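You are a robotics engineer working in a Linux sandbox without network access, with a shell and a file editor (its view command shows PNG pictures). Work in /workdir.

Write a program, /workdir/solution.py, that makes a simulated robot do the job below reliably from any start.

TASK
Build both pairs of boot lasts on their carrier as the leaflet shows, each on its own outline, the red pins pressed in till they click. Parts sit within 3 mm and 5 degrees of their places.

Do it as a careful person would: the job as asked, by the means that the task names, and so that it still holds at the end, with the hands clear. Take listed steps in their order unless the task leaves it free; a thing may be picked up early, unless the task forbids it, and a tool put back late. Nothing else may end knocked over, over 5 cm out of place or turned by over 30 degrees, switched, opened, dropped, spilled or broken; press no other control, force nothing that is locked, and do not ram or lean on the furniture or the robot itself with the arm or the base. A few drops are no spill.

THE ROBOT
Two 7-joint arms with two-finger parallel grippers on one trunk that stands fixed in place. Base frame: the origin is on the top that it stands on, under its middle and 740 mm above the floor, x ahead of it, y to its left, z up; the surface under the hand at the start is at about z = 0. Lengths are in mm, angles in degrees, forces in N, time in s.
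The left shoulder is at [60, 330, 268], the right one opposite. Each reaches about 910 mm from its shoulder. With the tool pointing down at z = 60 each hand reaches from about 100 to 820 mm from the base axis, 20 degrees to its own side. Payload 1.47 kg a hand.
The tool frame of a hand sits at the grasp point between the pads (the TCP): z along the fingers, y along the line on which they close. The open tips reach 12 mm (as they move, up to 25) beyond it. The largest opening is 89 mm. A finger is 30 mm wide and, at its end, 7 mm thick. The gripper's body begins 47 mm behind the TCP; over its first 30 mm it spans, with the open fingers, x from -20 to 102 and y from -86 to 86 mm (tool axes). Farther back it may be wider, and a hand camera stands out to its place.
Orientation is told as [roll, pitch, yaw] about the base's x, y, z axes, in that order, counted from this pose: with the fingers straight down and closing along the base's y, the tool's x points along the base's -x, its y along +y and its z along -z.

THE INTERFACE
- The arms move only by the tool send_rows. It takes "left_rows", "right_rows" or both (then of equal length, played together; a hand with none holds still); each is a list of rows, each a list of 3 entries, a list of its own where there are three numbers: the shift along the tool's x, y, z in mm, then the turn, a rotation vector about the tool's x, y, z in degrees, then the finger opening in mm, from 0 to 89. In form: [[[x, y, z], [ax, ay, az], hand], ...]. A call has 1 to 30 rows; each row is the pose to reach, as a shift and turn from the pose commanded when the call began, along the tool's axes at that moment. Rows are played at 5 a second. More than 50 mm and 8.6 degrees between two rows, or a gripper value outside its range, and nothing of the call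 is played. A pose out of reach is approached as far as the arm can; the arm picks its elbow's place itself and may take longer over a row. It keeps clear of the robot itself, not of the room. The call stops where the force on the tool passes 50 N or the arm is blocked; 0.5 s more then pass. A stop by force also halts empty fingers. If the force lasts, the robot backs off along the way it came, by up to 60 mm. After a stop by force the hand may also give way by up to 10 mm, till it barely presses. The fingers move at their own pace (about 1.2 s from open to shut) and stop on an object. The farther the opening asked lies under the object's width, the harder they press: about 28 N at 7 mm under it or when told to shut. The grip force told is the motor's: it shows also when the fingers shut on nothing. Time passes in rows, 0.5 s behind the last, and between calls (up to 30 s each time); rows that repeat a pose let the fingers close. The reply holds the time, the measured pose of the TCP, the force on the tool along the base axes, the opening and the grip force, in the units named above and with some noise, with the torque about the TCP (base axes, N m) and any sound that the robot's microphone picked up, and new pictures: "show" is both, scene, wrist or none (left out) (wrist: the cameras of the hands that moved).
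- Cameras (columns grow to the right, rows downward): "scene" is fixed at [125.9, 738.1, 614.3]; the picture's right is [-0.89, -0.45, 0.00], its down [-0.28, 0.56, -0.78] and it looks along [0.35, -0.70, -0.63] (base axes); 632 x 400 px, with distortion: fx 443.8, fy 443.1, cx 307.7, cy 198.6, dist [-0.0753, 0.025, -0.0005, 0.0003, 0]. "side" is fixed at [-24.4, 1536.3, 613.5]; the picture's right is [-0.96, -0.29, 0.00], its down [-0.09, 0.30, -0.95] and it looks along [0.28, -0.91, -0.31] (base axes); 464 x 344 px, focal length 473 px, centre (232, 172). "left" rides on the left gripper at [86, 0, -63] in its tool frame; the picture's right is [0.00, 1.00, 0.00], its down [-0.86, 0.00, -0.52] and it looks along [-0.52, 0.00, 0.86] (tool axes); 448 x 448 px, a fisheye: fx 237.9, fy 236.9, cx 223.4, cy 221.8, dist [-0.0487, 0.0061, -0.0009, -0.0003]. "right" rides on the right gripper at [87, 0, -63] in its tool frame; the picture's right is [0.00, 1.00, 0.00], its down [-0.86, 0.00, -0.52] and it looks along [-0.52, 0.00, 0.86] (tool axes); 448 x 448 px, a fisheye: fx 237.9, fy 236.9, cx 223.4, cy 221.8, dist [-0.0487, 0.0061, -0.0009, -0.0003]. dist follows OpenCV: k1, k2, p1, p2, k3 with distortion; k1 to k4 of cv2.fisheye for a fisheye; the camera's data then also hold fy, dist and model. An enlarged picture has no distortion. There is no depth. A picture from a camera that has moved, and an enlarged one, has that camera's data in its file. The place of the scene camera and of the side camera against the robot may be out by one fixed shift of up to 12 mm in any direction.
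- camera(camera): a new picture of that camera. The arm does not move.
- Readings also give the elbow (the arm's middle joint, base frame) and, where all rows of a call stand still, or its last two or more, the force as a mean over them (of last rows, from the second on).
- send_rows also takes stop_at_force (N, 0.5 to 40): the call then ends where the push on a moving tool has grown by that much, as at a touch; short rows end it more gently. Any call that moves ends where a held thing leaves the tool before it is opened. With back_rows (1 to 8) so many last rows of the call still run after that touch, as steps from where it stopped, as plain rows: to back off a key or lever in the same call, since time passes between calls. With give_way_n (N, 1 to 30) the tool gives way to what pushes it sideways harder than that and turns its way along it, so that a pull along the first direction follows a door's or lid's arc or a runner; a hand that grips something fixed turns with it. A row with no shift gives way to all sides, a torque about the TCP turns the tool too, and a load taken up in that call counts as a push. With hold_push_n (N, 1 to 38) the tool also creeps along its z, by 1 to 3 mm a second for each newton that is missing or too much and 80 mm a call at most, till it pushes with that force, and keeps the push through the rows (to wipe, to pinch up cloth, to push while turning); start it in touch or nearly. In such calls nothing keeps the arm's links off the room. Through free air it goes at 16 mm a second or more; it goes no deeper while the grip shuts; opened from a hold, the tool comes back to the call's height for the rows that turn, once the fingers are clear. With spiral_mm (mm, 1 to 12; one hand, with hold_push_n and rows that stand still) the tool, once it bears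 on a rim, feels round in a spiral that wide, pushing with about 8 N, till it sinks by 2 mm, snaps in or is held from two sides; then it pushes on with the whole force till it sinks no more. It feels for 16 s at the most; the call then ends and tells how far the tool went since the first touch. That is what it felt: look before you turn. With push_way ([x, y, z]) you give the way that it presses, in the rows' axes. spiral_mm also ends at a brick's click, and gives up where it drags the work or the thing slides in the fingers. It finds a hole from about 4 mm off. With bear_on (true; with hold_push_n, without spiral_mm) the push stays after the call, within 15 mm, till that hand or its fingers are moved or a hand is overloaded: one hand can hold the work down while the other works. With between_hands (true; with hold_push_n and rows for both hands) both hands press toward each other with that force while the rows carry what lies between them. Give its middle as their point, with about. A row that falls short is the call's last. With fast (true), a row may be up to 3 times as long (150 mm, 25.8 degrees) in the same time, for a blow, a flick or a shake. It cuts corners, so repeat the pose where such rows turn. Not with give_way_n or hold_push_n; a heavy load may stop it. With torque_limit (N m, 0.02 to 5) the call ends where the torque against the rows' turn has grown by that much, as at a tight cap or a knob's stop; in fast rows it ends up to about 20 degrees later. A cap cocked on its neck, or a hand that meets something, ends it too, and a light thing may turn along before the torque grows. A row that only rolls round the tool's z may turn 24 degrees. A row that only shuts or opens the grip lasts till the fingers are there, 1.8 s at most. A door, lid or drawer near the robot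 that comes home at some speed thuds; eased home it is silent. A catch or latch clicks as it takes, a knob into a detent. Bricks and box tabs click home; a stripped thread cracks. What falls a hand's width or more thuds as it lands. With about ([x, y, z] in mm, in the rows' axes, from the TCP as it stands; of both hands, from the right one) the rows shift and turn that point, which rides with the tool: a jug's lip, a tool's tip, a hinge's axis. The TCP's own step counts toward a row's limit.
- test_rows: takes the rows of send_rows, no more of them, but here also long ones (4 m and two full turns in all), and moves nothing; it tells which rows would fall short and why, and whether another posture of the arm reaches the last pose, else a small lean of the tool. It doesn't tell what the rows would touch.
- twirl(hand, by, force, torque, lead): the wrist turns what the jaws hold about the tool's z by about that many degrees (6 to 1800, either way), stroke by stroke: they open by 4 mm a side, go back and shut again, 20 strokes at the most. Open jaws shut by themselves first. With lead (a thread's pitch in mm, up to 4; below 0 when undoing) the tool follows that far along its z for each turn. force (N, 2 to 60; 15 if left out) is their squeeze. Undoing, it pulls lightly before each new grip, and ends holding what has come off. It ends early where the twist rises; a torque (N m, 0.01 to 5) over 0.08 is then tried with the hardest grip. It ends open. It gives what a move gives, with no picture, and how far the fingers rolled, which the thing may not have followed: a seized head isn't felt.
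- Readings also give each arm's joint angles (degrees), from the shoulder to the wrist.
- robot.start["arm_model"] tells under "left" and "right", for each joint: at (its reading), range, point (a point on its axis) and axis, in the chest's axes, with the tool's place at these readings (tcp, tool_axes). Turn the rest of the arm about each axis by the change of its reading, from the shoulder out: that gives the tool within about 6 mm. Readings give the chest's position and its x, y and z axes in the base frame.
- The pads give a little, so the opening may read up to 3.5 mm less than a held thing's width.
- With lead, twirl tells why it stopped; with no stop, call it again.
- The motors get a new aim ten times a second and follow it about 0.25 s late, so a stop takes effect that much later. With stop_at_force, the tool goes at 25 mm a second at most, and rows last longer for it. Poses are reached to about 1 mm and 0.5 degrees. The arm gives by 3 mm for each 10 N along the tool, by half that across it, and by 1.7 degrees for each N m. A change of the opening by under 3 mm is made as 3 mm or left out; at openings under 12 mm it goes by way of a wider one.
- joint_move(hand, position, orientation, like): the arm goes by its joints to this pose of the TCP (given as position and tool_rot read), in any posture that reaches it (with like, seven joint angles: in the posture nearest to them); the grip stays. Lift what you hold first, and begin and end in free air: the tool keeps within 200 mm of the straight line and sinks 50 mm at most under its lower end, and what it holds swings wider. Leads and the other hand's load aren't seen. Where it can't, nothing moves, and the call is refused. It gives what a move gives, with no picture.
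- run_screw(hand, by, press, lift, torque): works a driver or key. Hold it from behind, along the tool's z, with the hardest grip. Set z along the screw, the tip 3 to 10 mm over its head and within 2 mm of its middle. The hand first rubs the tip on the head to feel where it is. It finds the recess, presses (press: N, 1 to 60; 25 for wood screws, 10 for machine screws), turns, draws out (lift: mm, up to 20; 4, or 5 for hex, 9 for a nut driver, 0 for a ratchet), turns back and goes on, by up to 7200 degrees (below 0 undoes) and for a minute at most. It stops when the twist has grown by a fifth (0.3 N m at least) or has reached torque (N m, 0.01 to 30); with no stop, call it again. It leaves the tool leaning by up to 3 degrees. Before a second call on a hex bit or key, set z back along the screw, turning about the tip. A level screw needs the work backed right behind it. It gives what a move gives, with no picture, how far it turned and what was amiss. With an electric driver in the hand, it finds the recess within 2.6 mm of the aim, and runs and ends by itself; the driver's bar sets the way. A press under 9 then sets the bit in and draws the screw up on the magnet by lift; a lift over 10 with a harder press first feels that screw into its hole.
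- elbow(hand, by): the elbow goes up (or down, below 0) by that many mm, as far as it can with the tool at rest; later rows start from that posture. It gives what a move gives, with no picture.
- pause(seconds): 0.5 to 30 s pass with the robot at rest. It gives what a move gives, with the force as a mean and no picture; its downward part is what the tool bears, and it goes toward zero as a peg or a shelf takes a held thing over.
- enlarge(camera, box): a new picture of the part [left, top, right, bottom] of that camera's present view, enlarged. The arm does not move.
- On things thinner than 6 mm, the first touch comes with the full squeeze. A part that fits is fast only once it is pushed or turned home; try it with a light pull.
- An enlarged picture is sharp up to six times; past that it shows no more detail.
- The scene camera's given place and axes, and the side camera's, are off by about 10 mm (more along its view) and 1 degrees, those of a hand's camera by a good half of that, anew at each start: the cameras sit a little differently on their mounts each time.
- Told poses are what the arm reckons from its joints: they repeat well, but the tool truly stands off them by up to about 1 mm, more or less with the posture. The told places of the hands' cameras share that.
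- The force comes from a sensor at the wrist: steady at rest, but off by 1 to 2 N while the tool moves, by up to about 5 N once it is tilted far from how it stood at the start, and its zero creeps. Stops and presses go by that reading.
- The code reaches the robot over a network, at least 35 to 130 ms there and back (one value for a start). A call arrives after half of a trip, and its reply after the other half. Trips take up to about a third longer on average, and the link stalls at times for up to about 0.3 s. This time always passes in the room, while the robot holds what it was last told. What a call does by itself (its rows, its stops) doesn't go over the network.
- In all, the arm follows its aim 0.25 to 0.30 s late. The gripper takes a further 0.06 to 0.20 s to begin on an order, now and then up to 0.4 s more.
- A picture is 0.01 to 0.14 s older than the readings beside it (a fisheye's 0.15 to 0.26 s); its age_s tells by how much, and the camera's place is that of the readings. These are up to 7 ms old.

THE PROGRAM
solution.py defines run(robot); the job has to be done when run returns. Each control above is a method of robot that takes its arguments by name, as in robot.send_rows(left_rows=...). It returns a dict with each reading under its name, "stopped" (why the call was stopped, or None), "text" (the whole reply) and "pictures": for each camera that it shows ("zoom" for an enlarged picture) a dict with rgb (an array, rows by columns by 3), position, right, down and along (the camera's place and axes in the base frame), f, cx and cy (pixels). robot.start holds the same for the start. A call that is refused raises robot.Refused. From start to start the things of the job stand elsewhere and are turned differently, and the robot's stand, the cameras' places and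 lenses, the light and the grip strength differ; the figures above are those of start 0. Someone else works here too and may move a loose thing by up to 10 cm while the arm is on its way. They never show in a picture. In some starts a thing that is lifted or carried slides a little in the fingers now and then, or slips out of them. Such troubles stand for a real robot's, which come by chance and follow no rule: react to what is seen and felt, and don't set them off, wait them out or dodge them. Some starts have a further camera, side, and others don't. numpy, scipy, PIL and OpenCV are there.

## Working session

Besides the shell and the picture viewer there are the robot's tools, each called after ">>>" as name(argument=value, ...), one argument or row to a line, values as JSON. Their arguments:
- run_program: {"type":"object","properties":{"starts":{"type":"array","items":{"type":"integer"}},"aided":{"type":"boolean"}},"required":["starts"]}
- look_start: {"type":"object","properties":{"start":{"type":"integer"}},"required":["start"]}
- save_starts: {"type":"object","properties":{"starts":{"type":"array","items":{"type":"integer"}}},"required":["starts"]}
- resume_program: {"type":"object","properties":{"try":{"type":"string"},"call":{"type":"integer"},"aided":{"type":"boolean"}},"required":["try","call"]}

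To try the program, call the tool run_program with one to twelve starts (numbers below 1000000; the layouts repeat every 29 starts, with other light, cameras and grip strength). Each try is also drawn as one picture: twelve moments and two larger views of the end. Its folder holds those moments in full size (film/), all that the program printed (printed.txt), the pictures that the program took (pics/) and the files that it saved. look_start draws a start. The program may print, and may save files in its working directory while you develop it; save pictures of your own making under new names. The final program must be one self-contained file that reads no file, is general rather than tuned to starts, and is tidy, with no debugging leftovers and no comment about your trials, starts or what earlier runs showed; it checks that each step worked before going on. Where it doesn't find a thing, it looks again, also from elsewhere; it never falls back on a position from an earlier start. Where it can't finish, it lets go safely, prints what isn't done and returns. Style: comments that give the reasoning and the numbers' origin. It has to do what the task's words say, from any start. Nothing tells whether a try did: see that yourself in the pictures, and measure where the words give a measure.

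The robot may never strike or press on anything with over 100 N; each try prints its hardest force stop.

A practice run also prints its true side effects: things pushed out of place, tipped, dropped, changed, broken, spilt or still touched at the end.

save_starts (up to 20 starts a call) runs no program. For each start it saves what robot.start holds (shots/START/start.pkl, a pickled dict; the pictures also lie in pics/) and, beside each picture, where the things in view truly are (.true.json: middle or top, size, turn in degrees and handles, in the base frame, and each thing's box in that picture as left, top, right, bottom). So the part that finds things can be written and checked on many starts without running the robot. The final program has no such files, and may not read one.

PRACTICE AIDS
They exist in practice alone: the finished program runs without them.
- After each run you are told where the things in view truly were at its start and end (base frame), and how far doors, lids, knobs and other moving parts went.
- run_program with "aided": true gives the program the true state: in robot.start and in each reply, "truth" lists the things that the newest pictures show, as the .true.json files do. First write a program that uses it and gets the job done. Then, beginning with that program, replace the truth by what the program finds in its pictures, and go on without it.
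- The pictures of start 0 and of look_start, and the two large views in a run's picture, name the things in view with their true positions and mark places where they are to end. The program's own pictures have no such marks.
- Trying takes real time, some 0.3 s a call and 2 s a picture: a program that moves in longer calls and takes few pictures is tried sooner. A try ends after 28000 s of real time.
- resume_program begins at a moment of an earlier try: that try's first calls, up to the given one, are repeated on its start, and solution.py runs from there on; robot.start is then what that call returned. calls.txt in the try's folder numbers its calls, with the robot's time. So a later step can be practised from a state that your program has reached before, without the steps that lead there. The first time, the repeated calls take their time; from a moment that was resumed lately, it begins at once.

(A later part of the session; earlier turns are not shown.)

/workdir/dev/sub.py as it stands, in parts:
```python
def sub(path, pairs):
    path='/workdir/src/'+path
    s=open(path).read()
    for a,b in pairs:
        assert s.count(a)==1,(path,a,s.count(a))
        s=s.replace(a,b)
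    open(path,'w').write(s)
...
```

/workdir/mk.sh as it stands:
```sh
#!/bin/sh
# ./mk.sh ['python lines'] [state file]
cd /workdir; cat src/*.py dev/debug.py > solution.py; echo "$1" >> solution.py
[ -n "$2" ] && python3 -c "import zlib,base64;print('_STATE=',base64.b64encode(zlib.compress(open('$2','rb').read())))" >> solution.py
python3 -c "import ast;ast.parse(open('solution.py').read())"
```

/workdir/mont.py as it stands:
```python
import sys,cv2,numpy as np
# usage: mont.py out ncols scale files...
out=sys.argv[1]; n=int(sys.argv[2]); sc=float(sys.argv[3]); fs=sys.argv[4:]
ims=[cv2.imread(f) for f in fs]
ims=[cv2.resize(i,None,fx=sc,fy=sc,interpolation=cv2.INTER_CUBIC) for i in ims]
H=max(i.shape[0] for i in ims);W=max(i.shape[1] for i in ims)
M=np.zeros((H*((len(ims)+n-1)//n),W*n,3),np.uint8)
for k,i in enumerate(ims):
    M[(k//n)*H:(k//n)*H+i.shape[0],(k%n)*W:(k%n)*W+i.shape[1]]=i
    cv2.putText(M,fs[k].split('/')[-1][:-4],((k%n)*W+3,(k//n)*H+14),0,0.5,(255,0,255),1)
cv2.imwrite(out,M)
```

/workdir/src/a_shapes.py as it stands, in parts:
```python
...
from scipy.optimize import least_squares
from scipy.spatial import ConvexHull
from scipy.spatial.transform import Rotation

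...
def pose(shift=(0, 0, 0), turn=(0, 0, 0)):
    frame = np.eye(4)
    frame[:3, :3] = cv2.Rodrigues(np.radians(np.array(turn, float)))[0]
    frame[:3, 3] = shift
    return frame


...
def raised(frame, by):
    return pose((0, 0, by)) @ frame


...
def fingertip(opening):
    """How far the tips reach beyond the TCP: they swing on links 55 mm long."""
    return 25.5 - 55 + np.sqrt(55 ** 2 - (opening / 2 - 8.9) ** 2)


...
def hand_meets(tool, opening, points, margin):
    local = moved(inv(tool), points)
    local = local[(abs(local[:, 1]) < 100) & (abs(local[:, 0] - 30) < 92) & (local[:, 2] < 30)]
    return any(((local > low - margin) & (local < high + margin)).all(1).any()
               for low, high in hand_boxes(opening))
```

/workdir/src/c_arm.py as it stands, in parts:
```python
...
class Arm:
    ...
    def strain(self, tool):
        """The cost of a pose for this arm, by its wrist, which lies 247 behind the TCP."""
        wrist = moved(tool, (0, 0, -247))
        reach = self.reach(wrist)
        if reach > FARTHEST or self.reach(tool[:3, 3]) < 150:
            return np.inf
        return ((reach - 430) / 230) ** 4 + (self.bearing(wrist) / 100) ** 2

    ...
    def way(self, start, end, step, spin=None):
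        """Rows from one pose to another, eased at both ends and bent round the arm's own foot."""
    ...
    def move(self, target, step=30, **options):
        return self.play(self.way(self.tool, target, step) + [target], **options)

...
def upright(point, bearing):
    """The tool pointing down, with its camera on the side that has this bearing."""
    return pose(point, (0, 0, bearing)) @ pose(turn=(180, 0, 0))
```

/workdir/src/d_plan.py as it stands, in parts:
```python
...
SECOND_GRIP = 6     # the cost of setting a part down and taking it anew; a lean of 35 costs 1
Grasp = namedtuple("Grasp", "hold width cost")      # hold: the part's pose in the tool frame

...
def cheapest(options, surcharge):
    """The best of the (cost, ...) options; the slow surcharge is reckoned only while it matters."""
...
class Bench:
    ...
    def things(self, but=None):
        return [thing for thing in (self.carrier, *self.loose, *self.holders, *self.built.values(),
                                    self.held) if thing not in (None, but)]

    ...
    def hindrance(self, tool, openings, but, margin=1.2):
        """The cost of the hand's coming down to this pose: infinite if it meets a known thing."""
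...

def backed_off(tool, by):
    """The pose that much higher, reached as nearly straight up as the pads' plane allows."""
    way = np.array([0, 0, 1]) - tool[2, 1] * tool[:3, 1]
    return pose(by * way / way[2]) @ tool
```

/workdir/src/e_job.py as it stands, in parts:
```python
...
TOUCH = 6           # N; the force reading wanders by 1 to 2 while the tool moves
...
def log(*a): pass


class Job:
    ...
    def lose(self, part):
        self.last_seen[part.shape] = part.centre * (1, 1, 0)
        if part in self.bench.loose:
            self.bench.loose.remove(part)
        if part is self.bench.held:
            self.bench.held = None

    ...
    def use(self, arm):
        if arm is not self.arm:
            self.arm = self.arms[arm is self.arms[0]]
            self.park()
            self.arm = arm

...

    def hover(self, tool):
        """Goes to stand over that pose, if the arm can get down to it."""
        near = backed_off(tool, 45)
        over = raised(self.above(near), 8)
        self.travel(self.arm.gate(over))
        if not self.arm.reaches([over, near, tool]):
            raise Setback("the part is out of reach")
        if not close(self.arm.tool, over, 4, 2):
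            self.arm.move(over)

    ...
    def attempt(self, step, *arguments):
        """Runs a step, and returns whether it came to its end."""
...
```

```bash
cd /workdir && sed -n 400,700p src/e_job.py; cat dev/debug.py; cat sm.sh; cat dev/sub.py dev/lib.py
```

```text
        """Measures a loose part's pose anew, from close by."""
        standing = part.shape.kind == "pin" and tilt(part.frame) < 3
        spread = (5, 5, 0.7, 0.5, 0.5, 0.1) if standing else (5, 5, 4, 3, 3, 5)
        view = self.arm.zoom(part.cloud, margin)
        if not any(self.refit(view, part, spread, search, share)
                   for search, share in ((4, GOOD_FIT), (9, GOOD_FIT), (4, least))):
            self.lose(part)
            raise Setback("the part is not where it was")

    def close_on(self, part, grasp):
        arm, tool = self.arm, part.frame @ inv(grasp.hold)
        near = backed_off(tool, 45)
        try:
            if not arm.play(arm.way(arm.tool, near, 5) + arm.way(near, tool, 5) + [tool],
                            stop_at_force=TOUCH):
                arm.move(raised(arm.tool, 1))
            self.locate(part, 6, SHADED_FIT)
            # A little short will do, as where a finger rests on a tray's rim.
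            if not close(part.frame @ inv(grasp.hold), arm.tool, 4 if grasp.width < 20 else 8, 12):
                raise Setback("the fingers did not get round the part")
            opening = arm.opening
            arm.set_fingers(0)
            log("gripped", grasp.width, arm.width)
            if abs(arm.width - grasp.width) > 5:
                arm.set_fingers(opening)
                self.lose(part)
                raise Setback("the fingers did not close on the part")
        except Setback:
            arm.move(backed_off(arm.tool, 45))
            raise
        self.bench.loose.remove(part)
        self.bench.held, self.hold, self.grip = part, inv(arm.tool) @ part.frame, arm.width

    def lay_down(self):
        """Sets the held part on the bare table, as nearly upright as this grip allows."""
        arm, bench, part = self.arm, self.bench, self.bench.held
        ways = layings(part.shape, self.hold, self.grip)[:4]
        if not ways:    # then just as it hangs in the upright hand
            tool = upright((0, 0, 0), 0)
            ways = [(0, raised(tool, max(26, -lowest(part.shape, tool @ self.hold))))]
        spots = sorted(bench.free_spots(part.shape.radius + 10), key=lambda spot: spot[0]
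                       + arm.strain(upright(spot[1], 0)) + norm(spot[1] - bench.carrier.centre) / 200)
        options = []
        for rank, (_, spot) in enumerate(spots[:20]):
            for (cost, tool), yaw in product(ways, range(0, 360, 30)):
                tool = pose(spot, (0, 0, yaw)) @ tool
                options.append((cost + rank / 20 + arm.strain(tool)
                                + abs(wrapped(arm.wrist_at(tool))) / 200, tool))
        cost, *choice = cheapest(
            options, lambda tool: bench.hindrance(tool, [min(self.grip + 18, OPEN)], part))
        if not choice:
            raise Setback("there is no room to lay the part down")
        tool, = choice
        log("lay", cost, tool, "part", tool @ self.hold)
        bench.letdowns.append(tool)
        self.travel(self.above(tool))
        near = raised(tool, 8)
        arm.play(arm.way(arm.tool, near, 5) + arm.way(near, raised(tool, -6), 1.5), stop_at_force=4)
        log("laid", inv(tool) @ arm.tool)
        if arm.tool[2, 3] - tool[2, 3] > 25:
            raise Setback("the part did not come down to the table")
        bench.letdowns.pop()
        self.let_go(16)

    def let_go(self, by):
        arm, part = self.arm, self.bench.held
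        part.frame = arm.tool @ self.hold
        self.lose(part)
        arm.set_fingers(self.grip + by)
        arm.move(backed_off(arm.tool, 45), 20)

    # ------------------------------------------------------------ fitting

    def aim(self, kind, seat, height, ahead=0, aside=0):
        """The tool pose that puts the held part that high on its way in, and that far off it."""
        home, spin = self.home(kind, seat), 0
        if kind == "pin":       # it keeps its turn about its own axis
            spin = wrapped(heading(self.arm.tool @ self.hold) - heading(home))
        if kind in DOVETAILED:
            ahead += np.interp(height - ENTRY[kind], *DOVETAIL_WAY)
        return home @ pose((ahead, aside, height), (0, 0, spin)) @ inv(self.hold)

    def feed(self, kind, seat, stations, feeler, force):
        """Takes the part through these (height, mm a row). Returns whether it met nothing."""
        frames = [self.arm.tool]
        for height, step in stations:
            frames += self.arm.way(frames[-1], self.aim(kind, seat, height, *feeler), step)
        return self.arm.play(frames[1:] + frames[-1:], stop_at_force=force)

    def height_of(self, frame, kind, seat):
        """How far above its home a part stands."""
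        centre = self.parts[kind, seat].centre
        return (moved(frame, centre) - moved(self.home(kind, seat), centre))[2]

    def enter(self, kind, seat):
        """Starts the held part on its peg or in its slot. Returns False if this grip won't do."""
        arm, entry = self.arm, ENTRY[kind]
        for feeler in ((0, 0), *FEELERS):
            cost, tool = self.fitting(arm, kind, seat, self.hold, self.grip, 0)
            if cost == np.inf:
                return False
            self.look_at_seat(kind, seat, tool)
            arm.travel(self.aim(kind, seat, entry + 12), arm.tool[2, 3])
            before = self.hold
            self.look_at_held()
            if not close(before, self.hold, 3, 4):
                continue
            stations = (entry + 6, 3), (entry - 1.5, 1.5), (entry - 4, 1.5), (entry - 8, 2)
            free = self.feed(kind, seat, stations, feeler, TOUCH)
            before = self.hold
            self.look_at_held()     # caught on the rim, it may swing in the grip at little force
            if kind == "pin" and close(before, self.hold, 4, 8):
                self.hold = before  # with its tip out of sight, so small a change means nothing
            log("in", inv(self.home(kind, seat)) @ arm.tool @ self.hold, arm.read("wrist_force"))
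            if free and close(arm.tool, self.aim(kind, seat, entry - 8), 3.5, 4):
                return True
            arm.move(raised(arm.tool, 25), 5)
        raise Setback("the part does not find its way in")

    def sink(self, kind, seat):
        """Slides the held part down till it rests, and lets go.

        One that sticks is left there too: pulled out, it would take the heel piece along.
        """
        arm = self.arm
        # With a slanting grip the hand may not get that far, and a pin drops the rest of the way.
        tool = self.fitting(arm, kind, seat, self.hold, self.grip, 0)[1]
        short = self.height_of(tool @ self.hold, kind, seat)
        bottom = short if short > 1 else -8
        height = self.height_of(arm.tool @ self.hold, kind, seat)
        for count, (ahead, aside) in enumerate(FEELERS):
            feeler = (-abs(ahead) if kind in DOVETAILED else ahead), aside
            # Slowly from where the instep block meets the forepart's step, which is 9 high.
            stations = (height + 2 * bool(count), 2), (max(min(height, 13), bottom), 4), (bottom, 1.5)
            self.feed(kind, seat, stations, feeler, TOUCH + count)
            height = self.height_of(arm.tool @ self.hold, kind, seat)
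            log("sunk", inv(self.home(kind, seat)) @ arm.tool @ self.hold, arm.read("wrist_force"))
            if height < max(short, CATCH * (kind == "pin")) + 4:
                if kind in DOVETAILED:
                    arm.move(self.aim(kind, seat, height, EASE_FORWARD))
                break
        self.let_go(8)

    def seated(self, kind, seat):
        """The part that stands in this seat, at whatever height, or None."""
        shape, home = self.parts[kind, seat], self.home(kind, seat)
        self.arm.opening = max(self.arm.opening, 50)
        # From over its middle, or over the deck of a forepart, where its sharp edges are.
        self.travel(upright(np.r_[moved(home, np.minimum(shape.centre, 22))[:2], 150], heading(home)))
        view = self.arm.zoom(moved(raised(home, 5), shape.corners), 14)
        best, best_share = None, GOOD_FIT
        # The narrow search keeps to the part's edge where the printed outline runs beside it.
        for height, search in product(range(0, int(ENTRY[kind]), 4), (1.5, 4)):
            frame, share = fit(view, shape, raised(home, height),
                               search * np.array([0.5, 0.5, 1, 0.6, 0.6, 0.4]), search,
                               self.bench.things())
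            if share > best_share and norm((frame - home)[:2] @ np.r_[shape.centre, 1]) < 5:
                best, best_share = Thing(shape, frame), share
        log("seated", best_share, best and inv(home) @ best.frame, self.link.snaps)
        return best

    def settle(self, kind, seat):
        """Checks that the part is home, after pressing it if it is a pin. Returns one that is not."""
        bench = self.bench
        for presses in range(3):
            part = self.seated(kind, seat)
            if not part:
                return None
            height = self.height_of(part.frame, kind, seat)
            pins = sum(thing.shape is part.shape for thing in bench.built.values())
            clicked = height < CATCH / 2 and (self.link.snaps > pins or presses)
            if clicked if kind == "pin" else height < 2.5:
                bench.built[kind, seat] = part
                self.last_seen.pop(part.shape, None)
                return None
            if presses == 2 or kind != "pin":
                return part
            self.press(raised(self.home(kind, seat), height))

    def press(self, pin):
        """Pushes on the pin with the shut fingertips, harder by steps till it snaps in."""
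        arm, snaps = self.arm, self.link.snaps
        arm.set_fingers(0)
        # 9 mm toward the toe, so that the 30 mm wide fingers keep off the block behind the pin.
        touch = upright(moved(pin, (9, 0, PIN_LENGTH + fingertip(0))), heading(pin))
        unloaded, near = arm.read("wrist_force"), raised(touch, 4)
        arm.play(arm.way(arm.tool, near, 5) + arm.way(near, raised(touch, -8), 1), stop_at_force=3)
        # The arm is a spring of some 0.7 mm a newton, so a step of 4 mm adds 6 N. It yields
        # sideways too, which each step takes out again lest the pin be cocked.
        pushed = np.zeros(3)
        for _ in range(14):
            force = arm.read("wrist_force") - unloaded
            log("pressed", round(force[2]), inv(touch) @ arm.tool, force, pushed, self.link.snaps - snaps)
            if self.link.snaps > snaps or force[2] > HARDEST or not close(arm.tool, touch, 20, 8):
                break
            step = np.r_[(0.6 * force - 0.7 * (arm.tool - touch)[:3, 3])[:2], -4]
            arm.move(pose(step) @ arm.tool, 3)
            pushed += step
        arm.move(pose(-pushed) @ arm.tool, 8)
        arm.move(raised(arm.tool, 30))

    def build(self, kind, seat):
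        """One try at one seat; it may get no further than turning the part over."""
        bench, shape, stuck = self.bench, self.parts[kind, seat], None
        place = moved(self.home(kind, seat), shape.centre)
        if shape in self.last_seen and norm((self.last_seen[shape] - place)[:2]) < 30:
            stuck = self.settle(kind, seat)
            if (kind, seat) in bench.built:
                return
        if stuck:
            bench.loose.append(stuck)
            try:
                self.pick([stuck], (kind, seat))
            finally:
                if stuck is not bench.held:
                    self.lose(stuck)
        else:
            self.search(shape)
            self.pick([part for part in bench.loose if part.shape is shape], (kind, seat))
            if not self.enter(kind, seat):
                self.travel(self.above(self.arm.tool))
                self.look_at_held()
                return self.lay_down()
        self.sink(kind, seat)
        self.settle(kind, seat)

    def attempt(self, step, *arguments):
        """Runs a step, and returns whether it came to its end."""
        try:
            step(*arguments)
            return True
        except Setback as setback:
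            log("SETBACK", step.__name__, setback)
            self.trouble = setback
            if self.bench.held and (isinstance(setback, Slipped) or self.arm.width < 3):
                self.bench.held.frame = self.arm.tool @ self.hold
                self.lose(self.bench.held)
            return False

    def empty_hand(self):
        """Lays down what is still held; failing that, lowers it right here till it touches."""
        def lower():
            self.arm.move(at_height(self.arm.tool, 20), 3, stop_at_force=4)
            self.let_go(16)

        for step in [self.lay_down] * 4 + [lower]:
            if self.bench.held:
                self.attempt(step)

    def take_stock(self):
        """Finds the wall, the carrier, the parts and how the cameras sit. Returns whether it did."""
        for arm in self.arms:   # from their first poses the cameras look toward the wall
            self.bench.map_table(arm.glance())
        for arm in self.arms:
            if not any(self.attempt(self.calibrate, arm) for _ in range(4)):
                return False
            # The trays flank the carrier.
            self.attempt(self.survey, self.bench.carrier.centre + (-60, 290 * arm.sign, 0), 0)
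        return True

    def work(self):
        bench = self.bench
        if not self.take_stock():
            return
        tries = Counter()
        while True:
            todo = [task for task in self.parts if task not in bench.built]
            due = [task for task in todo if task[0] == todo[0][0] and tries[task] < TRIES]
            if not due or bench.held:
                return
            tries[due[0]] += 1
            log("=====", due[0], self.parts[due[0]].name, tries[due[0]])
            self.attempt(self.build, *due[0])
            self.empty_hand()


def run(robot):
    job = Job(robot)
    job.work()
    job.attempt(job.park)
    undone = [f"{kind} of the {' '.join(Carrier.FEET[seat])} last"
              for kind, seat in job.parts if (kind, seat) not in job.bench.built]
    if undone:
        print(f"Not done: {', '.join(undone)}. The last trouble: {job.trouble}.")


# ======== dev only
import time as _time, traceback as _tb
np.set_printoptions(precision=1,suppress=True,linewidth=200)
_L=dict(f=None,n=0,t=0,pic=0,inrec=False)
def _fmt(a):
    if isinstance(a,np.ndarray) and a.shape==(4,4): return f"{a[:3,3]}r{Rotation.from_matrix(a[:3,:3]).as_euler('xyz',degrees=True)}"
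    if isinstance(a,float): return f"{a:.2f}"
    return str(a)
def log(*a): _L['f'].write(f"{_L['n']:3d} {_L['t']:6.1f} "+' '.join(map(_fmt,a))+'\n'); _L['f'].flush()
_call=Link.call
def _c(self,control,**kw):
    _L['n']+=1; r=_call(self,control,**kw); _L['t']=self.readings['time_s']
    if r.get('stopped'): log('   STOP',r['stopped'][:90])
    if control=='send_rows':
        h='left' if 'left_rows' in kw else 'right'
        if len(kw[h+'_rows'])>12 and 'stop_at_force' not in kw: log('   J',h,r[h+'_joint angles'],r[h+'_position'],r[h+'_tool_rot'])
    for line in r['text'].split('\n'):
        if control not in('enlarge','camera') and not line.startswith(('left_','right_','chest','time_s','stopped in','left joints allow','right joints allow','every row','stops so far')): log('   TEXT',line[:400])
    if 0:
      for line in r['text'].split('\n'):
        if any(w in line.lower() for w in('sound','click','thud','heard','crack')): log('   SOUND',line[:200],[k for k in r if 'sound' in k])
    return r
Link.call=_c
def _save(view,shape,frame,others,tag):
    im=view.rgb.copy()
    if shape is not None:
        p,w=visible_edges(view,shape,frame,others)
        for u in view.project(moved(frame,p)): cv2.circle(im,tuple((u*16).round().astype(int).tolist()),12,(255,0,255),-1,cv2.LINE_AA,4)
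    _L['pic']+=1; cv2.imwrite(f"o{_L['n']:03d}_{_L['pic']}_{tag}.jpg",im[:,:,::-1],[1,80])
_fit=fit
def fit(view,shape,guess,spread,search,others=()):
    f,s=_fit(view,shape,guess,spread,search,others)
    view.nf=getattr(view,'nf',0)+1
    if not _L['inrec'] and (view.nf==1 or s>view.top+.05):
        view.top=s
        log('   fit',shape.name,f"{s:.2f}",inv(guess)@f); _save(view,shape,f,others,f"{shape.kind[:4]}_{s:.2f}")
    return f,s
_rec=recognise
def recognise(view,spot,shapes,things,askew):
    _L['inrec']=True
    try: t=_rec(view,spot,shapes,things,askew)
    finally: _L['inrec']=False
    _save(view,t and t.shape,t and t.frame,things,'rec')
    if _L['t']>100 and not askew: _dump(view,things,spot=spot,shapes=[s.name for s in shapes])
    return t
def _dump(view,things,**kw):
    import pickle
    d={k:v for k,v in view.__dict__.items() if k not in('rgb','hsv','blurs','masks')}
    pickle.dump(dict(view=d,png=cv2.imencode('.png',view.rgb)[1],things=[(getattr(t.shape,'name','holder'),t.frame) for t in things],**kw),open(f"v{_L['n']:03d}.pkl",'wb'))
_run=run
def run(robot):
    _L.update(f=open('log.txt','w'),n=0,t=0,pic=0); t=_time.time()
    try: _run(robot)
    except Exception: log(_tb.format_exc()); print('EXC',_tb.format_exc().split('\n')[-2])
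    print('real',round(_time.time()-t),'calls',_L['n'],'sim',_L['t'])
# ---- state dumps, resumption, injected drops
import pickle as _pk, zlib as _zl, base64 as _b64
_DROP={}; _STATE=None; _ROWS=(3,8); _STOP=None; _SEED=0
_build=Job.build
def _b(self,kind,seat):
    B=self.bench; T=lambda t:(getattr(t.shape,'name',''),t.frame)
    if _STOP and _STOP(kind,seat): raise KeyboardInterrupt
    _pk.dump(dict(mounts=[a.mount for a in self.arms],bal=[a.balance for a in self.arms],arm=self.arms.index(self.arm),car=B.carrier.frame,loose=[T(t) for t in B.loose],hold=[t.frame for t in B.holders],
      built={k:T(t) for k,t in B.built.items()},bare=B.bare,flat=B.flat,wall=B.wall,seen={s.name:p for s,p in self.last_seen.items()},snaps=self.link.snaps),open(f"s{_L['n']}.pkl",'wb'))
    _L['task']=kind,seat
    return _build(self,kind,seat)
_b.__name__='build'; Job.build=_b
_work=Job.work
def _w(self):
    _L['rng']=np.random.default_rng(int(abs(self.link.readings['left_position'][0])*10)+_SEED); _L['drops']=Counter()
    if _STATE:
        d=_pk.loads(_zl.decompress(_b64.b64decode(_STATE))); B=self.bench; S={s.name:s for s in self.parts.values()}
        for a,m,b in zip(self.arms,d['mounts'],d['bal']): a.mount=m; a.balance=b
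        self.arm=self.arms[d['arm']]; B.carrier.frame=d['car']; B.loose=[Thing(S[n],f) for n,f in d['loose']]; B.holders=[Thing(Holder(),f) for f in d['hold']]
        B.built={k:Thing(S[n],f) for k,(n,f) in d['built'].items()}; B.bare,B.flat,B.wall=d['bare'],d['flat'],d['wall']; B.map_heights()
        self.last_seen={S[n]:p for n,p in d['seen'].items()}; self.link.snaps=d['snaps']
        self.take_stock=lambda:True
    try: _work(self)
    except KeyboardInterrupt: pass
Job.work=_w
_close=Job.close_on
def _co(self,part,grasp):
    _close(self,part,grasp); task=_L['task']; arm=self.arm
    if _L['drops'][task]<_DROP.get(task[0],0):
        _L['drops'][task]+=1; k=int(_L['rng'].integers(*_ROWS)); up=self.above(arm.tool)
        to=pose(np.r_[(self.home(*task)-up)[:2,3],0])@up
        fr=(arm.way(arm.tool,up,30)+arm.way(up,to,34)+[to]*9)[:k+2]; rows=arm.rows(fr)
        for r in list(rows.values())[0][k-2:]: r[2]=min(self.grip+14,89)
        self.link.call('send_rows',**rows); log('INJECT',k); raise Slipped('injected')
Job.close_on=_co
#!/bin/sh
# short summary of runs
for d in "$@"; do echo "== $d"; grep "SETBACK\|INJECT\| lay \|Traceback\|Error\|passed its limit\|blocked\|nudge\|=====.* [2-9]$\|=====.* 1[0-9]$" $d/log.txt | cut -c1-150; echo "snaps $(grep -c 'heard: .*snap' $d/log.txt) in $(grep -c ' in \[' $d/log.txt) sunk $(grep -c ' sunk ' $d/log.txt)"; done
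def sub(path, pairs):
    path='/workdir/src/'+path
    s=open(path).read()
    for a,b in pairs:
        assert s.count(a)==1,(path,a,s.count(a))
        s=s.replace(a,b)
    open(path,'w').write(s)
def between(path,a,b,new):
    path='/workdir/src/'+path
    s=open(path).read(); i=s.index(a); j=s.index(b,i) if b else len(s)
    open(path,'w').write(s[:i]+new+s[j:])
# loads the program's pieces for offline tests
import sys,glob,pickle,time,re
sys.path.insert(0,'/workdir/dev')
for _f in sorted(glob.glob('/workdir/src/*.py')): exec(compile(open(_f).read(),_f,'exec'))
from vis import load,mont
np.set_printoptions(precision=2,suppress=True,linewidth=170)
def told(c):
    M=np.eye(4); U,_,W=np.linalg.svd(np.array([c['right'],c['down'],c['along']]).T); M[:3,:3]=U@W; M[:3,3]=c['position']; return M
def oldview(l,D):
    tool=np.eye(4); tool[:3,3],tool[:3,:3]=l['pose']
    v=View(l['pic'],tool,inv(tool)@told(l['pic'])@D,l['w']); v.tag=l['tag']; return v
def overlay(v,things,others=(),sc=1,im=None,col=(255,0,255)):
    if im is None: im=cv2.resize(v.rgb,None,fx=sc,fy=sc,interpolation=cv2.INTER_CUBIC)
    for t in things:
        p,w=visible_edges(v,t.shape,t.frame,[o for o in list(things)+list(others) if o is not t])
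        for u in (v.project(moved(t.frame,p))+.5)*sc-.5: cv2.circle(im,tuple((u*16).round().astype(int).tolist()),12,col,-1,cv2.LINE_AA,4)
    return im
SH={c:[Piece('heel piece',c),Piece('instep block',c),Piece('forepart',c,'left'),Piece('forepart',c,'right')] for c in('yellow','blue')}; SH['red']=[Pin()]
CAR=Carrier()
def desc(f): return f"{f[:3,3]} yaw {heading(f):.1f} tilt {tilt(f):.1f}"
```

```bash
cd /workdir && awk '$1>=540 && $1<=580' runs/035_start4/log.txt | grep -v "   J " | cut -c1-220 | head -70; ls runs/035_start4/o5[5-7]*
```

```text
540  951.0    fit yellow instep block 0.91 [ 0.2 -0.5  0. ]r[ 0.3 -0.3 -0.8]
540  951.0 hold [-22.8   0.2 -63.4]r[ 0.7 -0.6 -0.9] 40.90 0.91
541  951.0    fit yellow heel piece 0.96 [ 1.6 -1.7  0.2]r[-0.  -0.1 -0.2]
543  953.5    fit yellow instep block 0.92 [-0.  -0.1 -0.1]r[-0.1 -0.   0.1]
543  953.5 hold [-22.8   0.1 -63.5]r[ 0.7 -0.6 -0.8] 40.90 0.92
545  958.8    fit yellow instep block 0.94 [ 0.2 -0.1 -0.1]r[-0.1 -0.2  0. ]
545  958.8 hold [-22.7   0.1 -63.6]r[ 0.6 -0.8 -0.8] 40.90 0.94
545  958.8 in [-0.4  0.4 35.2]r[ 0.1 -0.2  0. ] [-1.   2.1 -0.4]
546  963.7    STOP stopped in row 21 (left hand): the force on the tool changed by as much as was asked; the 
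546  963.7 sunk [-0.8 -0.   0.5]r[ 0.1 -0.   0. ] [-0.6  0.9  0.4]
553  973.0    fit yellow instep block 0.95 [ 0.4 -0.1  1.1]r[-0.  -0.4  0.1]
553  973.0 seated 0.95 [ 0.5 -0.2  1.1]r[-0.1 -0.4  0.2] 0
553  973.0 ===== ('instep block', 1) yellow instep block 1
553  973.0 grasp 51.65 right [ 376.6 -383.9  -24. ]r[-0.   0.2  2.5] tool [ 399.7 -382.9   38.9]r[-180.    -0.2 -177.5] hold [23. -0. 63.]r[180.   0. 180.] 40.73
560  990.2    fit yellow instep block 0.96 [ 0.1  0.3 -0.8]r[ 0.  -0.1  0.1]
562  996.0    fit yellow instep block 0.92 [ 0.2 -0.2  0.1]r[-0.  -0.3 -0.2]
563  998.2 gripped 40.73 40.90
564 1000.5 INJECT 6
564 1000.5 SETBACK build injected
564 1000.5 ===== ('instep block', 1) yellow instep block 2
569 1009.7    fit carrier 0.99 [-0.  -0.4 -0.3]r[0. 0. 0.]
570 1009.7 spot yellow 0 [ 457.8 -352.4   35. ] ('yellow instep block', 1.0) [ 461.2 -351.7   64.1]r[178.7  39.7   4.3]
571 1009.7 spot red 0 [ 437.  -323.3   35. ] ('red pin', 1.0) [ 440.3 -326.6    4.3]r[-4.  -0.2  6.8]
571 1009.7 SETBACK build the fingers cannot get at the part
571 1009.7 ===== ('instep block', 1) yellow instep block 3
571 1009.7 SETBACK build the fingers cannot get at the part
571 1009.7 ===== ('instep block', 1) yellow instep block 4
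571 1009.7 SETBACK build the fingers cannot get at the part
571 1009.7 ===== ('instep block', 1) yellow instep block 5
571 1009.7 SETBACK build the fingers cannot get at the part
571 1009.7 ===== ('instep block', 1) yellow instep block 6
571 1009.7 SETBACK build the fingers cannot get at the part
571 1009.7 ===== ('instep block', 1) yellow instep block 7
571 1009.7 SETBACK build the fingers cannot get at the part
571 1009.7 ===== ('instep block', 1) yellow instep block 8
571 1009.7 SETBACK build the fingers cannot get at the part
571 1009.7 ===== ('instep block', 1) yellow instep block 9
571 1009.7 SETBACK build the fingers cannot get at the part
571 1009.7 ===== ('instep block', 1) yellow instep block 10
571 1009.7 SETBACK build the fingers cannot get at the part
571 1009.7 ===== ('instep block', 1) yellow instep block 11
571 1009.7 SETBACK build the fingers cannot get at the part
571 1009.7 ===== ('instep block', 1) yellow instep block 12
571 1009.7 SETBACK build the fingers cannot get at the part
571 1009.7 ===== ('instep block', 2) blue instep block 1
571 1009.7 grasp 50.52 right [ 361.8 -280.7  -24.5]r[-0.1 -0.   2.9] tool [ 384.7 -279.5   38.5]r[179.9  -0.    2.9] hold [-23.  -0.  63.]r[-180.    0.    0.] 43.76
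574 1016.2    fit blue instep block 0.95 [ 0.   1.9 -0.2]r[ 0.1  0.2 -0.2]
576 1022.3    fit blue instep block 0.93 [ 0.3 -0.2 -0.2]r[-0.2 -0.   0.1]
577 1024.5 gripped 43.76 43.70
578 1026.3 INJECT 4
578 1026.3 SETBACK build injected
578 1026.3 ===== ('instep block', 2) blue instep block 2
runs/035_start4/o553_269_inst_0.95.jpg
runs/035_start4/o560_270_inst_0.96.jpg
runs/035_start4/o562_271_inst_0.92.jpg
runs/035_start4/o569_272_carr_0.99.jpg
runs/035_start4/o570_273_rec.jpg
runs/035_start4/o571_274_rec.jpg
runs/035_start4/o574_275_inst_0.95.jpg
runs/035_start4/o576_276_inst_0.93.jpg
```

```bash
cd /workdir && cat dev/mc.py; ls runs/035_start4 | grep -v "^o\|^v\|^s[0-9]"; ls runs/035_start4/film
```

```text
# planner coverage for parts dropped among neighbours
from lib import *
import json,collections
class FakeArm(Arm):
    def __init__(s,side): s.side=side; s.sign=1 if side=='left' else -1; s.shoulder=np.array([60,330*s.sign])
def mkjob():
    import __main__
    J=Job.__new__(Job); g=Job.__init__.__globals__; A,L=g['Arm'],g['Link']
    g['Arm']=lambda l,b,s:FakeArm(s); g['Link']=lambda r:None
    J.__init__(None); g['Arm'],g['Link']=A,L; return J
def scene(J,s,k):
    T={}
    for f in glob.glob(f'../shots/{s}/pics/*.true.json'):
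        for t in json.load(open(f))['things']: T[(t['name'],tuple(t['centre']))]=t
    B=J.bench=Bench(); byname={sh.name:sh for sh in J.parts.values()}; byname['red lock pin']=byname['red pin']
    for t in T.values():
        if 'carrier' in t['name']: B.carrier.frame=pose((*t['centre'][:2],12),(0,0,t['yaw']))
        else:
            sh=byname[t['name']]; f=pose(t['centre'],(0,0,t['yaw']))@pose(-sh.centre); f=raised(f,5-lowest(sh,f))
            B.loose.append(Thing(sh,f))
    p=min((t for t in B.loose if t.shape.kind=='pin'),key=lambda t:t.centre[1]); B.loose.append(Thing(p.shape,p.frame@pose((0,-90,0))))
    B.holders=[Thing(Holder(),t.frame) for t in B.loose if t.shape.kind=='pin']
    tasks=list(J.parts)
    for task in tasks[:k+1]:
        c=[t for t in B.loose if t.shape is J.parts[task]]; part=c[rng.integers(len(c))]; B.loose.remove(part)
        if task!=tasks[k]: part.frame=J.home(*task); B.built[task]=part
    return tasks[k],part
def drop(J,task,part,where):
    B=J.bench; sh=part.shape; c0=part.centre
    for _ in range(300):
        R=RESTS[sh.kind]; ups=R[1:2] if sh.kind=='pin' else R[:1]*4+R
        up=ups[rng.integers(len(ups))]
        p=c0+rng.normal(0,35,3) if where=='tray' else moved(J.home(*task),sh.centre)+rng.normal(0,50,3)
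        on=B.on_carrier(p,0)
        if on!=(where!='tray'): continue
        f=pose(p,(0,0,rng.uniform(0,360)))@righted(up)@pose(-sh.centre); f=raised(f,(12 if on else 5)-lowest(sh,f))
        t=Thing(sh,f)
        if not any(o.shape.solid(moved(inv(o.frame),t.cloud),0).any() or sh.solid(moved(inv(f),o.cloud),.5).any() for o in B.things()): return t,up
if __name__=='__main__':
    rng=np.random.default_rng(int(sys.argv[1])); J=mkjob(); S=collections.Counter(); bad=[]
    for i in range(int(sys.argv[2])):
        s,k=int(rng.integers(29)),int(rng.integers(16)); task,part=scene(J,s,k); where=('tray','carrier')[i%2]
        part,up=drop(J,task,part,where); J.bench.loose.append(part); t=time.time()
        c=J.choose_grasp([part],task); ok=len(c)>1
        S[task[0],where,ok]+=1
        if not ok: print(s,task,where,up,desc(part.frame),f'{time.time()-t:.0f}s',flush=True); bad.append((task,where,[(getattr(t.shape,'name','holder'),t.frame) for t in J.bench.things()],list(J.bench.built)))
    print(sorted(S.items())); pickle.dump(bad,open(f'/tmp/bad{sys.argv[1]}.pkl','wb'))
calls.txt
film
film.png
log.txt
pics
printed.txt
solution.py
00_0s.png
01_42s.png
02_85s.png
03_134s.png
04_194s.png
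05_277s.png
06_390s.png
07_546s.png
08_760s.png
09_897s.png
10_1050s.png
11_1195s.png
```

```bash
cd /workdir && python3 mont.py /tmp/m.png 3 0.8 runs/035_start4/o569_272_carr_0.99.jpg runs/035_start4/o570_273_rec.jpg runs/035_start4/o571_274_rec.jpg
```

```text
(no output)
```

View /tmp/m.png

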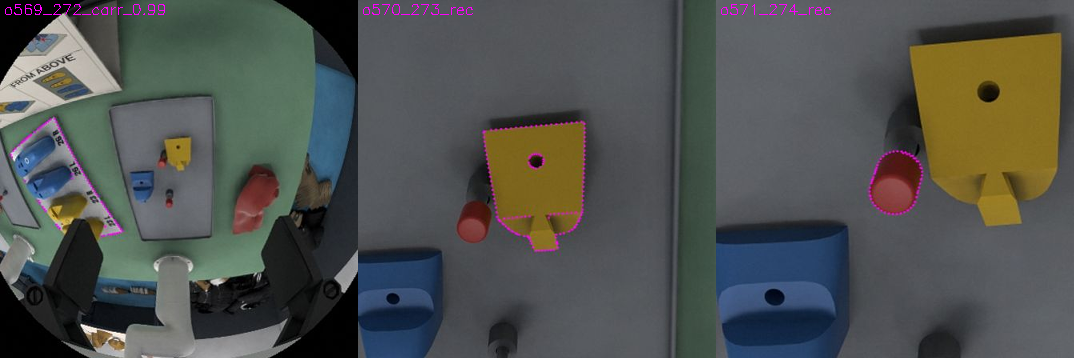

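```bash
cd /workdir/dev && cat > /tmp/e1.py <<'EOF'
from sub import *
sub('a_shapes.py',[("from scipy.spatial import ConvexHull\n","from scipy.spatial import ConvexHull, KDTree\n")])
sub('d_plan.py',[('''

def backed_off(tool, by):''','''
    def pushes(self, part):
        """(Cost, tool pose, shift) of the ways for the shut fingertips to give the part more room."""
        cloud = part.cloud
        floor, ways = cloud[:, 2].min(), []
        points = np.vstack([thing.cloud for thing in self.things(part)])
        neighbours = KDTree(points[points[:, 2] > floor + 3])
        for bearing in range(0, 360, 15):
            shift = NUDGE * pose(turn=(0, 0, bearing))[:3, 0]
            rooms = [neighbours.query(cloud + share * shift)[0].min() for share in (0, 0.2, 0.5, 0.9)]
            if min(rooms) < min(rooms[0], 3) - 1.5:
                continue
            for turn, aside, level in product(range(0, 360, 45), (0, -0.3, 0.3), (0.2, 0.55)):
                tip = part.centre + aside * np.cross(shift, (0, 0, 1))
                tip[2] = floor + level * np.ptp(cloud[:, 2])
                tool = raised(upright(tip, bearing + turn), fingertip(0))
                if hand_meets(tool, 0, cloud, -1):
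                    while hand_meets(tool, 0, cloud, 2.5):
                        tool = pose(-shift / 20) @ tool
                    # Best is a low push through its middle, square on.
                    cost = 3 * abs(aside) + level + turn % 90 / 90 - min(rooms[-1], 30) / 5
                    ways.append((cost, tool, shift))
        return ways


def backed_off(tool, by):'''),
('''Grasp = namedtuple''','''NUDGE = 35          # a part is pushed this far to make room for a 30 mm wide finger
Grasp = namedtuple''')])
sub('e_job.py',[('''            if not choice:
                break
            arm, part, tool, grasp = choice
''','''            if not choice:
                self.nudge(parts[0])
                break
            arm, part, tool, grasp = choice
'''),
('''    def hover(self, tool):''','''    def choose_push(self, part):
        def surcharge(arm, tool, shift):
            return max(self.bench.hindrance(pose(share * shift) @ tool, [0], part)
                       for share in np.linspace(0, 1, 4))

        return cheapest([(cost + arm.strain(tool), arm, tool, shift) for arm in self.arms
                         for cost, tool, shift in self.bench.pushes(part)], surcharge)[1:]

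    def nudge(self, part):
        """Pushes a part that the fingers cannot get round into the open; it is then looked for."""
        choice = self.choose_push(part)
        self.lose(part)
        if choice:
            arm, tool, shift = choice
            log("nudge", arm.side, tool, shift)
            self.bench.letdowns.append(tool)    # a second push is to be a different one
            self.use(arm)
            arm.opening = 0
            self.hover(tool)
            if arm.move(tool, 5, stop_at_force=TOUCH):
                arm.move(pose(shift) @ tool, 3, stop_at_force=TOUCH)
                arm.move(pose(-shift / 15) @ arm.tool)
            arm.move(raised(arm.tool, 45))

    def hover(self, tool):'''),
('''            tries[due[0]] += 1
            log("=====", due[0], self.parts[due[0]].name, tries[due[0]])
            self.attempt(self.build, *due[0])
''','''            # After four tries a seat waits for the others of its step, which may clear its way.
            task = min(due, key=lambda task: tries[task] // 4)
            tries[task] += 1
            log("=====", task, self.parts[task].name, tries[task])
            self.attempt(self.build, *task)
''')])
EOF
cp /tmp/e1.py e1.py && python3 e1.py && sed -i 's/c=J.choose_grasp(\[part\],task); ok=len(c)>1/c=J.choose_grasp([part],task); ok=len(c)>1\n        for _n in range(3):\n            if ok: break\n            p=J.choose_push(part)\n            if not p: break\n            part.frame=pose(p[2]*.9)@part.frame; ok=len(J.choose_grasp([part],task))>1; print("  nudged",task,where,ok,f"{time.time()-t:.0f}s")/' mc.py && (timeout 550 python3 mc.py 1 120 > /tmp/mc1.txt & timeout 550 python3 mc.py 2 120 > /tmp/mc2.txt; wait; cat /tmp/mc1.txt /tmp/mc2.txt | cut -c1-700)
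```

```text
27 ('pin', 1) carrier (0.99, 0, 0.13) [436.89 131.26  14.75] yaw 2.1 tilt 82.5 2s
  nudged ('pin', 1) carrier False 3s
2 ('pin', 1) carrier (0.99, 0, 0.13) [ 363.2  -165.28   14.75] yaw -87.0 tilt 82.5 6s
  nudged ('instep block', 2) carrier True 3s
  nudged ('instep block', 3) carrier False 11s
  nudged ('instep block', 3) carrier False 20s
  nudged ('instep block', 3) carrier True 28s
  nudged ('instep block', 3) carrier True 4s
  nudged ('forepart', 0) tray False 6s
  nudged ('forepart', 0) tray False 13s
  nudged ('forepart', 0) tray False 20s
22 ('forepart', 0) tray (0, 0.95, -0.3) [  67.24 -410.41   37.71] yaw -169.1 tilt 107.5 20s
  nudged ('pin', 1) tray True 4s
  nudged ('instep block', 1) carrier True 6s
7 ('pin', 2) carrier (0.99, 0, 0.13) [ 351.7  -294.6    14.75] yaw -21.0 tilt 82.5 4s
  nudged ('pin', 1) carrier False 17s
20 ('pin', 1) carrier (0.99, 0, 0.13) [407.43 112.98  14.75] yaw -178.4 tilt 82.5 32s
  nudged ('pin', 1) carrier False 4s
  nudged ('pin', 1) carrier True 7s
  nudged ('pin', 1) carrier True 11s
  nudged ('pin', 1) carrier True 7s
  nudged ('pin', 1) tray True 4s
  nudged ('instep block', 1) carrier True 2s
  nudged ('pin', 3) carrier True 9s
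  nudged ('pin', 0) carrier True 5s
7 ('pin', 2) carrier (0.99, 0, 0.13) [ 367.62 -208.89   14.75] yaw -4.8 tilt 82.5 5s
2 ('pin', 1) carrier (0.99, 0, 0.13) [ 343.68 -141.37   14.75] yaw 121.7 tilt 82.5 16s
27 ('pin', 3) carrier (0.99, 0, 0.13) [372.79 -19.83  14.75] yaw 160.5 tilt 82.5 2s
[(('forepart', 'carrier', True), 15), (('forepart', 'tray', False), 1), (('forepart', 'tray', True), 21), (('heel piece', 'carrier', True), 19), (('heel piece', 'tray', True), 11), (('instep block', 'carrier', True), 11), (('instep block', 'tray', True), 13), (('pin', 'carrier', False), 7), (('pin', 'carrier', True), 8), (('pin', 'tray', True), 14)]
  nudged ('pin', 2) carrier True 4s
  nudged ('pin', 1) carrier True 6s
  nudged ('instep block', 0) carrier True 2s
  nudged ('pin', 3) carrier False 6s
  nudged ('pin', 3) carrier False 11s
  nudged ('pin', 3) carrier True 16s
  nudged ('pin', 2) carrier False 4s
  nudged ('pin', 2) carrier False 6s
6 ('pin', 2) carrier (0.99, 0, 0.13) [ 405.21 -118.3    14.75] yaw -1.6 tilt 82.5 9s
  nudged ('instep block', 0) tray True 3s
  nudged ('pin', 0) tray True 3s
  nudged ('pin', 2) carrier True 5s
  nudged ('instep block', 2) carrier True 3s
8 ('pin', 3) carrier (0.99, 0, 0.13) [378.09  53.78  14.75] yaw 109.6 tilt 82.5 2s
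  nudged ('pin', 2) carrier False 3s
  nudged ('pin', 2) carrier False 5s
18 ('pin', 2) carrier (0.99, 0, 0.13) [440.23 -80.3   14.75] yaw 9.9 tilt 82.5 6s
  nudged ('pin', 0) tray True 4s
22 ('pin', 1) carrier (0.99, 0, 0.13) [337.85 -44.46  14.75] yaw 102.5 tilt 82.5 5s
  nudged ('pin', 2) tray True 4s
  nudged ('pin', 0) carrier True 10s
23 ('pin', 2) carrier (0.99, 0, 0.13) [390.72 -30.53  14.75] yaw -26.3 tilt 82.5 4s
[(('forepart', 'carrier', True), 17), (('forepart', 'tray', True), 11), (('heel piece', 'carrier', True), 12), (('heel piece', 'tray', True), 14), (('instep block', 'carrier', True), 18), (('instep block', 'tray', True), 20), (('pin', 'carrier', False), 5), (('pin', 'carrier', True), 8), (('pin', 'tray', True), 15)]
```

```bash
cd /workdir && ./mk.sh "_STOP=lambda kind,seat:(kind,seat)==('pin',0)" runs/035_start4/s564.pkl; sed -n 562,566p runs/035_start4/calls.txt | cut -c1-120
```

```text
562 996.1 s enlarge
563 998.2 s send_rows
564 1000.5 s send_rows
565 1006.1 s send_rows
566 1007.8 s send_rows
```

>>> resume_program(
  try="035_start4",
  call=564,
)

```text
start 4: the program ran to its end; ended at 1557 s after 296 calls; force stops 0; side effects: none; picture: runs/036_start4/film.png
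truly, at the start (base frame, mm): last carrier middle [351.0, -52.0, 14.0], turned 18.0 degrees; yellow heel piece middle [482.0, 277.0, 42.0], turned 6.0 degrees; yellow left forepart middle [264.0, -283.0, 25.0], turned 8.0 degrees; yellow instep block middle [387.0, 168.0, 27.0], turned 6.0 degrees; yellow heel piece middle [489.0, -261.0, 42.0], turned 3.0 degrees; yellow right forepart middle [255.0, 270.0, 25.0], turned 1.0 degrees; yellow instep block middle [398.0, -377.0, 27.0], turned 3.0 degrees; blue heel piece middle [484.0, 172.0, 42.0], turned 4.0 degrees; blue left forepart middle [281.0, -389.0, 26.0], turned 6.0 degrees; blue instep block middle [382.0, 274.0, 27.0], turned 4.0 degrees; blue heel piece middle [496.0, -366.0, 42.0], turned 2.0 degrees; blue right forepart middle [268.0, 164.0, 26.0], turned 0.0 degrees; blue instep block middle [389.0, -271.0, 27.0], turned 2.0 degrees; red lock pin middle [343.0, 220.0, 28.0], turned 93.0 degrees; red lock pin middle [433.0, 224.0, 28.0], turned 93.0 degrees; red lock pin middle [353.0, -328.0, 28.0], turned 95.0 degrees
truly, at the end (base frame, mm): last carrier middle [351.0, -52.0, 14.0], turned 18.0 degrees; yellow heel piece middle [251.0, -131.0, 49.0], turned 109.0 degrees; yellow left forepart middle [230.0, -65.0, 32.0], turned 109.0 degrees; yellow instep block middle [237.0, -90.0, 64.0], turned 109.0 degrees; yellow heel piece middle [327.0, -106.0, 49.0], turned 108.0 degrees; yellow right forepart middle [304.0, -39.0, 32.0], turned 108.0 degrees; yellow instep block middle [314.0, -64.0, 64.0], turned 108.0 degrees; blue heel piece middle [404.0, -83.0, 49.0], turned 109.0 degrees; blue left forepart middle [381.0, -7.0, 34.0], turned 109.0 degrees; blue instep block middle [465.0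, -14.0, 64.0], turned 109.0 degrees; blue heel piece middle [480.0, -58.0, 49.0], turned 109.0 degrees; blue right forepart middle [451.0, 17.0, 34.0], turned 109.0 degrees; blue instep block middle [390.0, -39.0, 64.0], turned 109.0 degrees; red lock pin middle [343.0, 220.0, 28.0], turned 93.0 degrees; red lock pin middle [433.0, 224.0, 28.0], turned 93.0 degrees; red lock pin middle [352.0, -333.0, 28.0], turned 94.0 degrees
Not done: pin of the yellow left last, pin of the yellow right last, pin of the blue left last, pin of the blue right last. The last trouble: the part did not come down to the table.
real 525 calls 296 sim 1556.7
```

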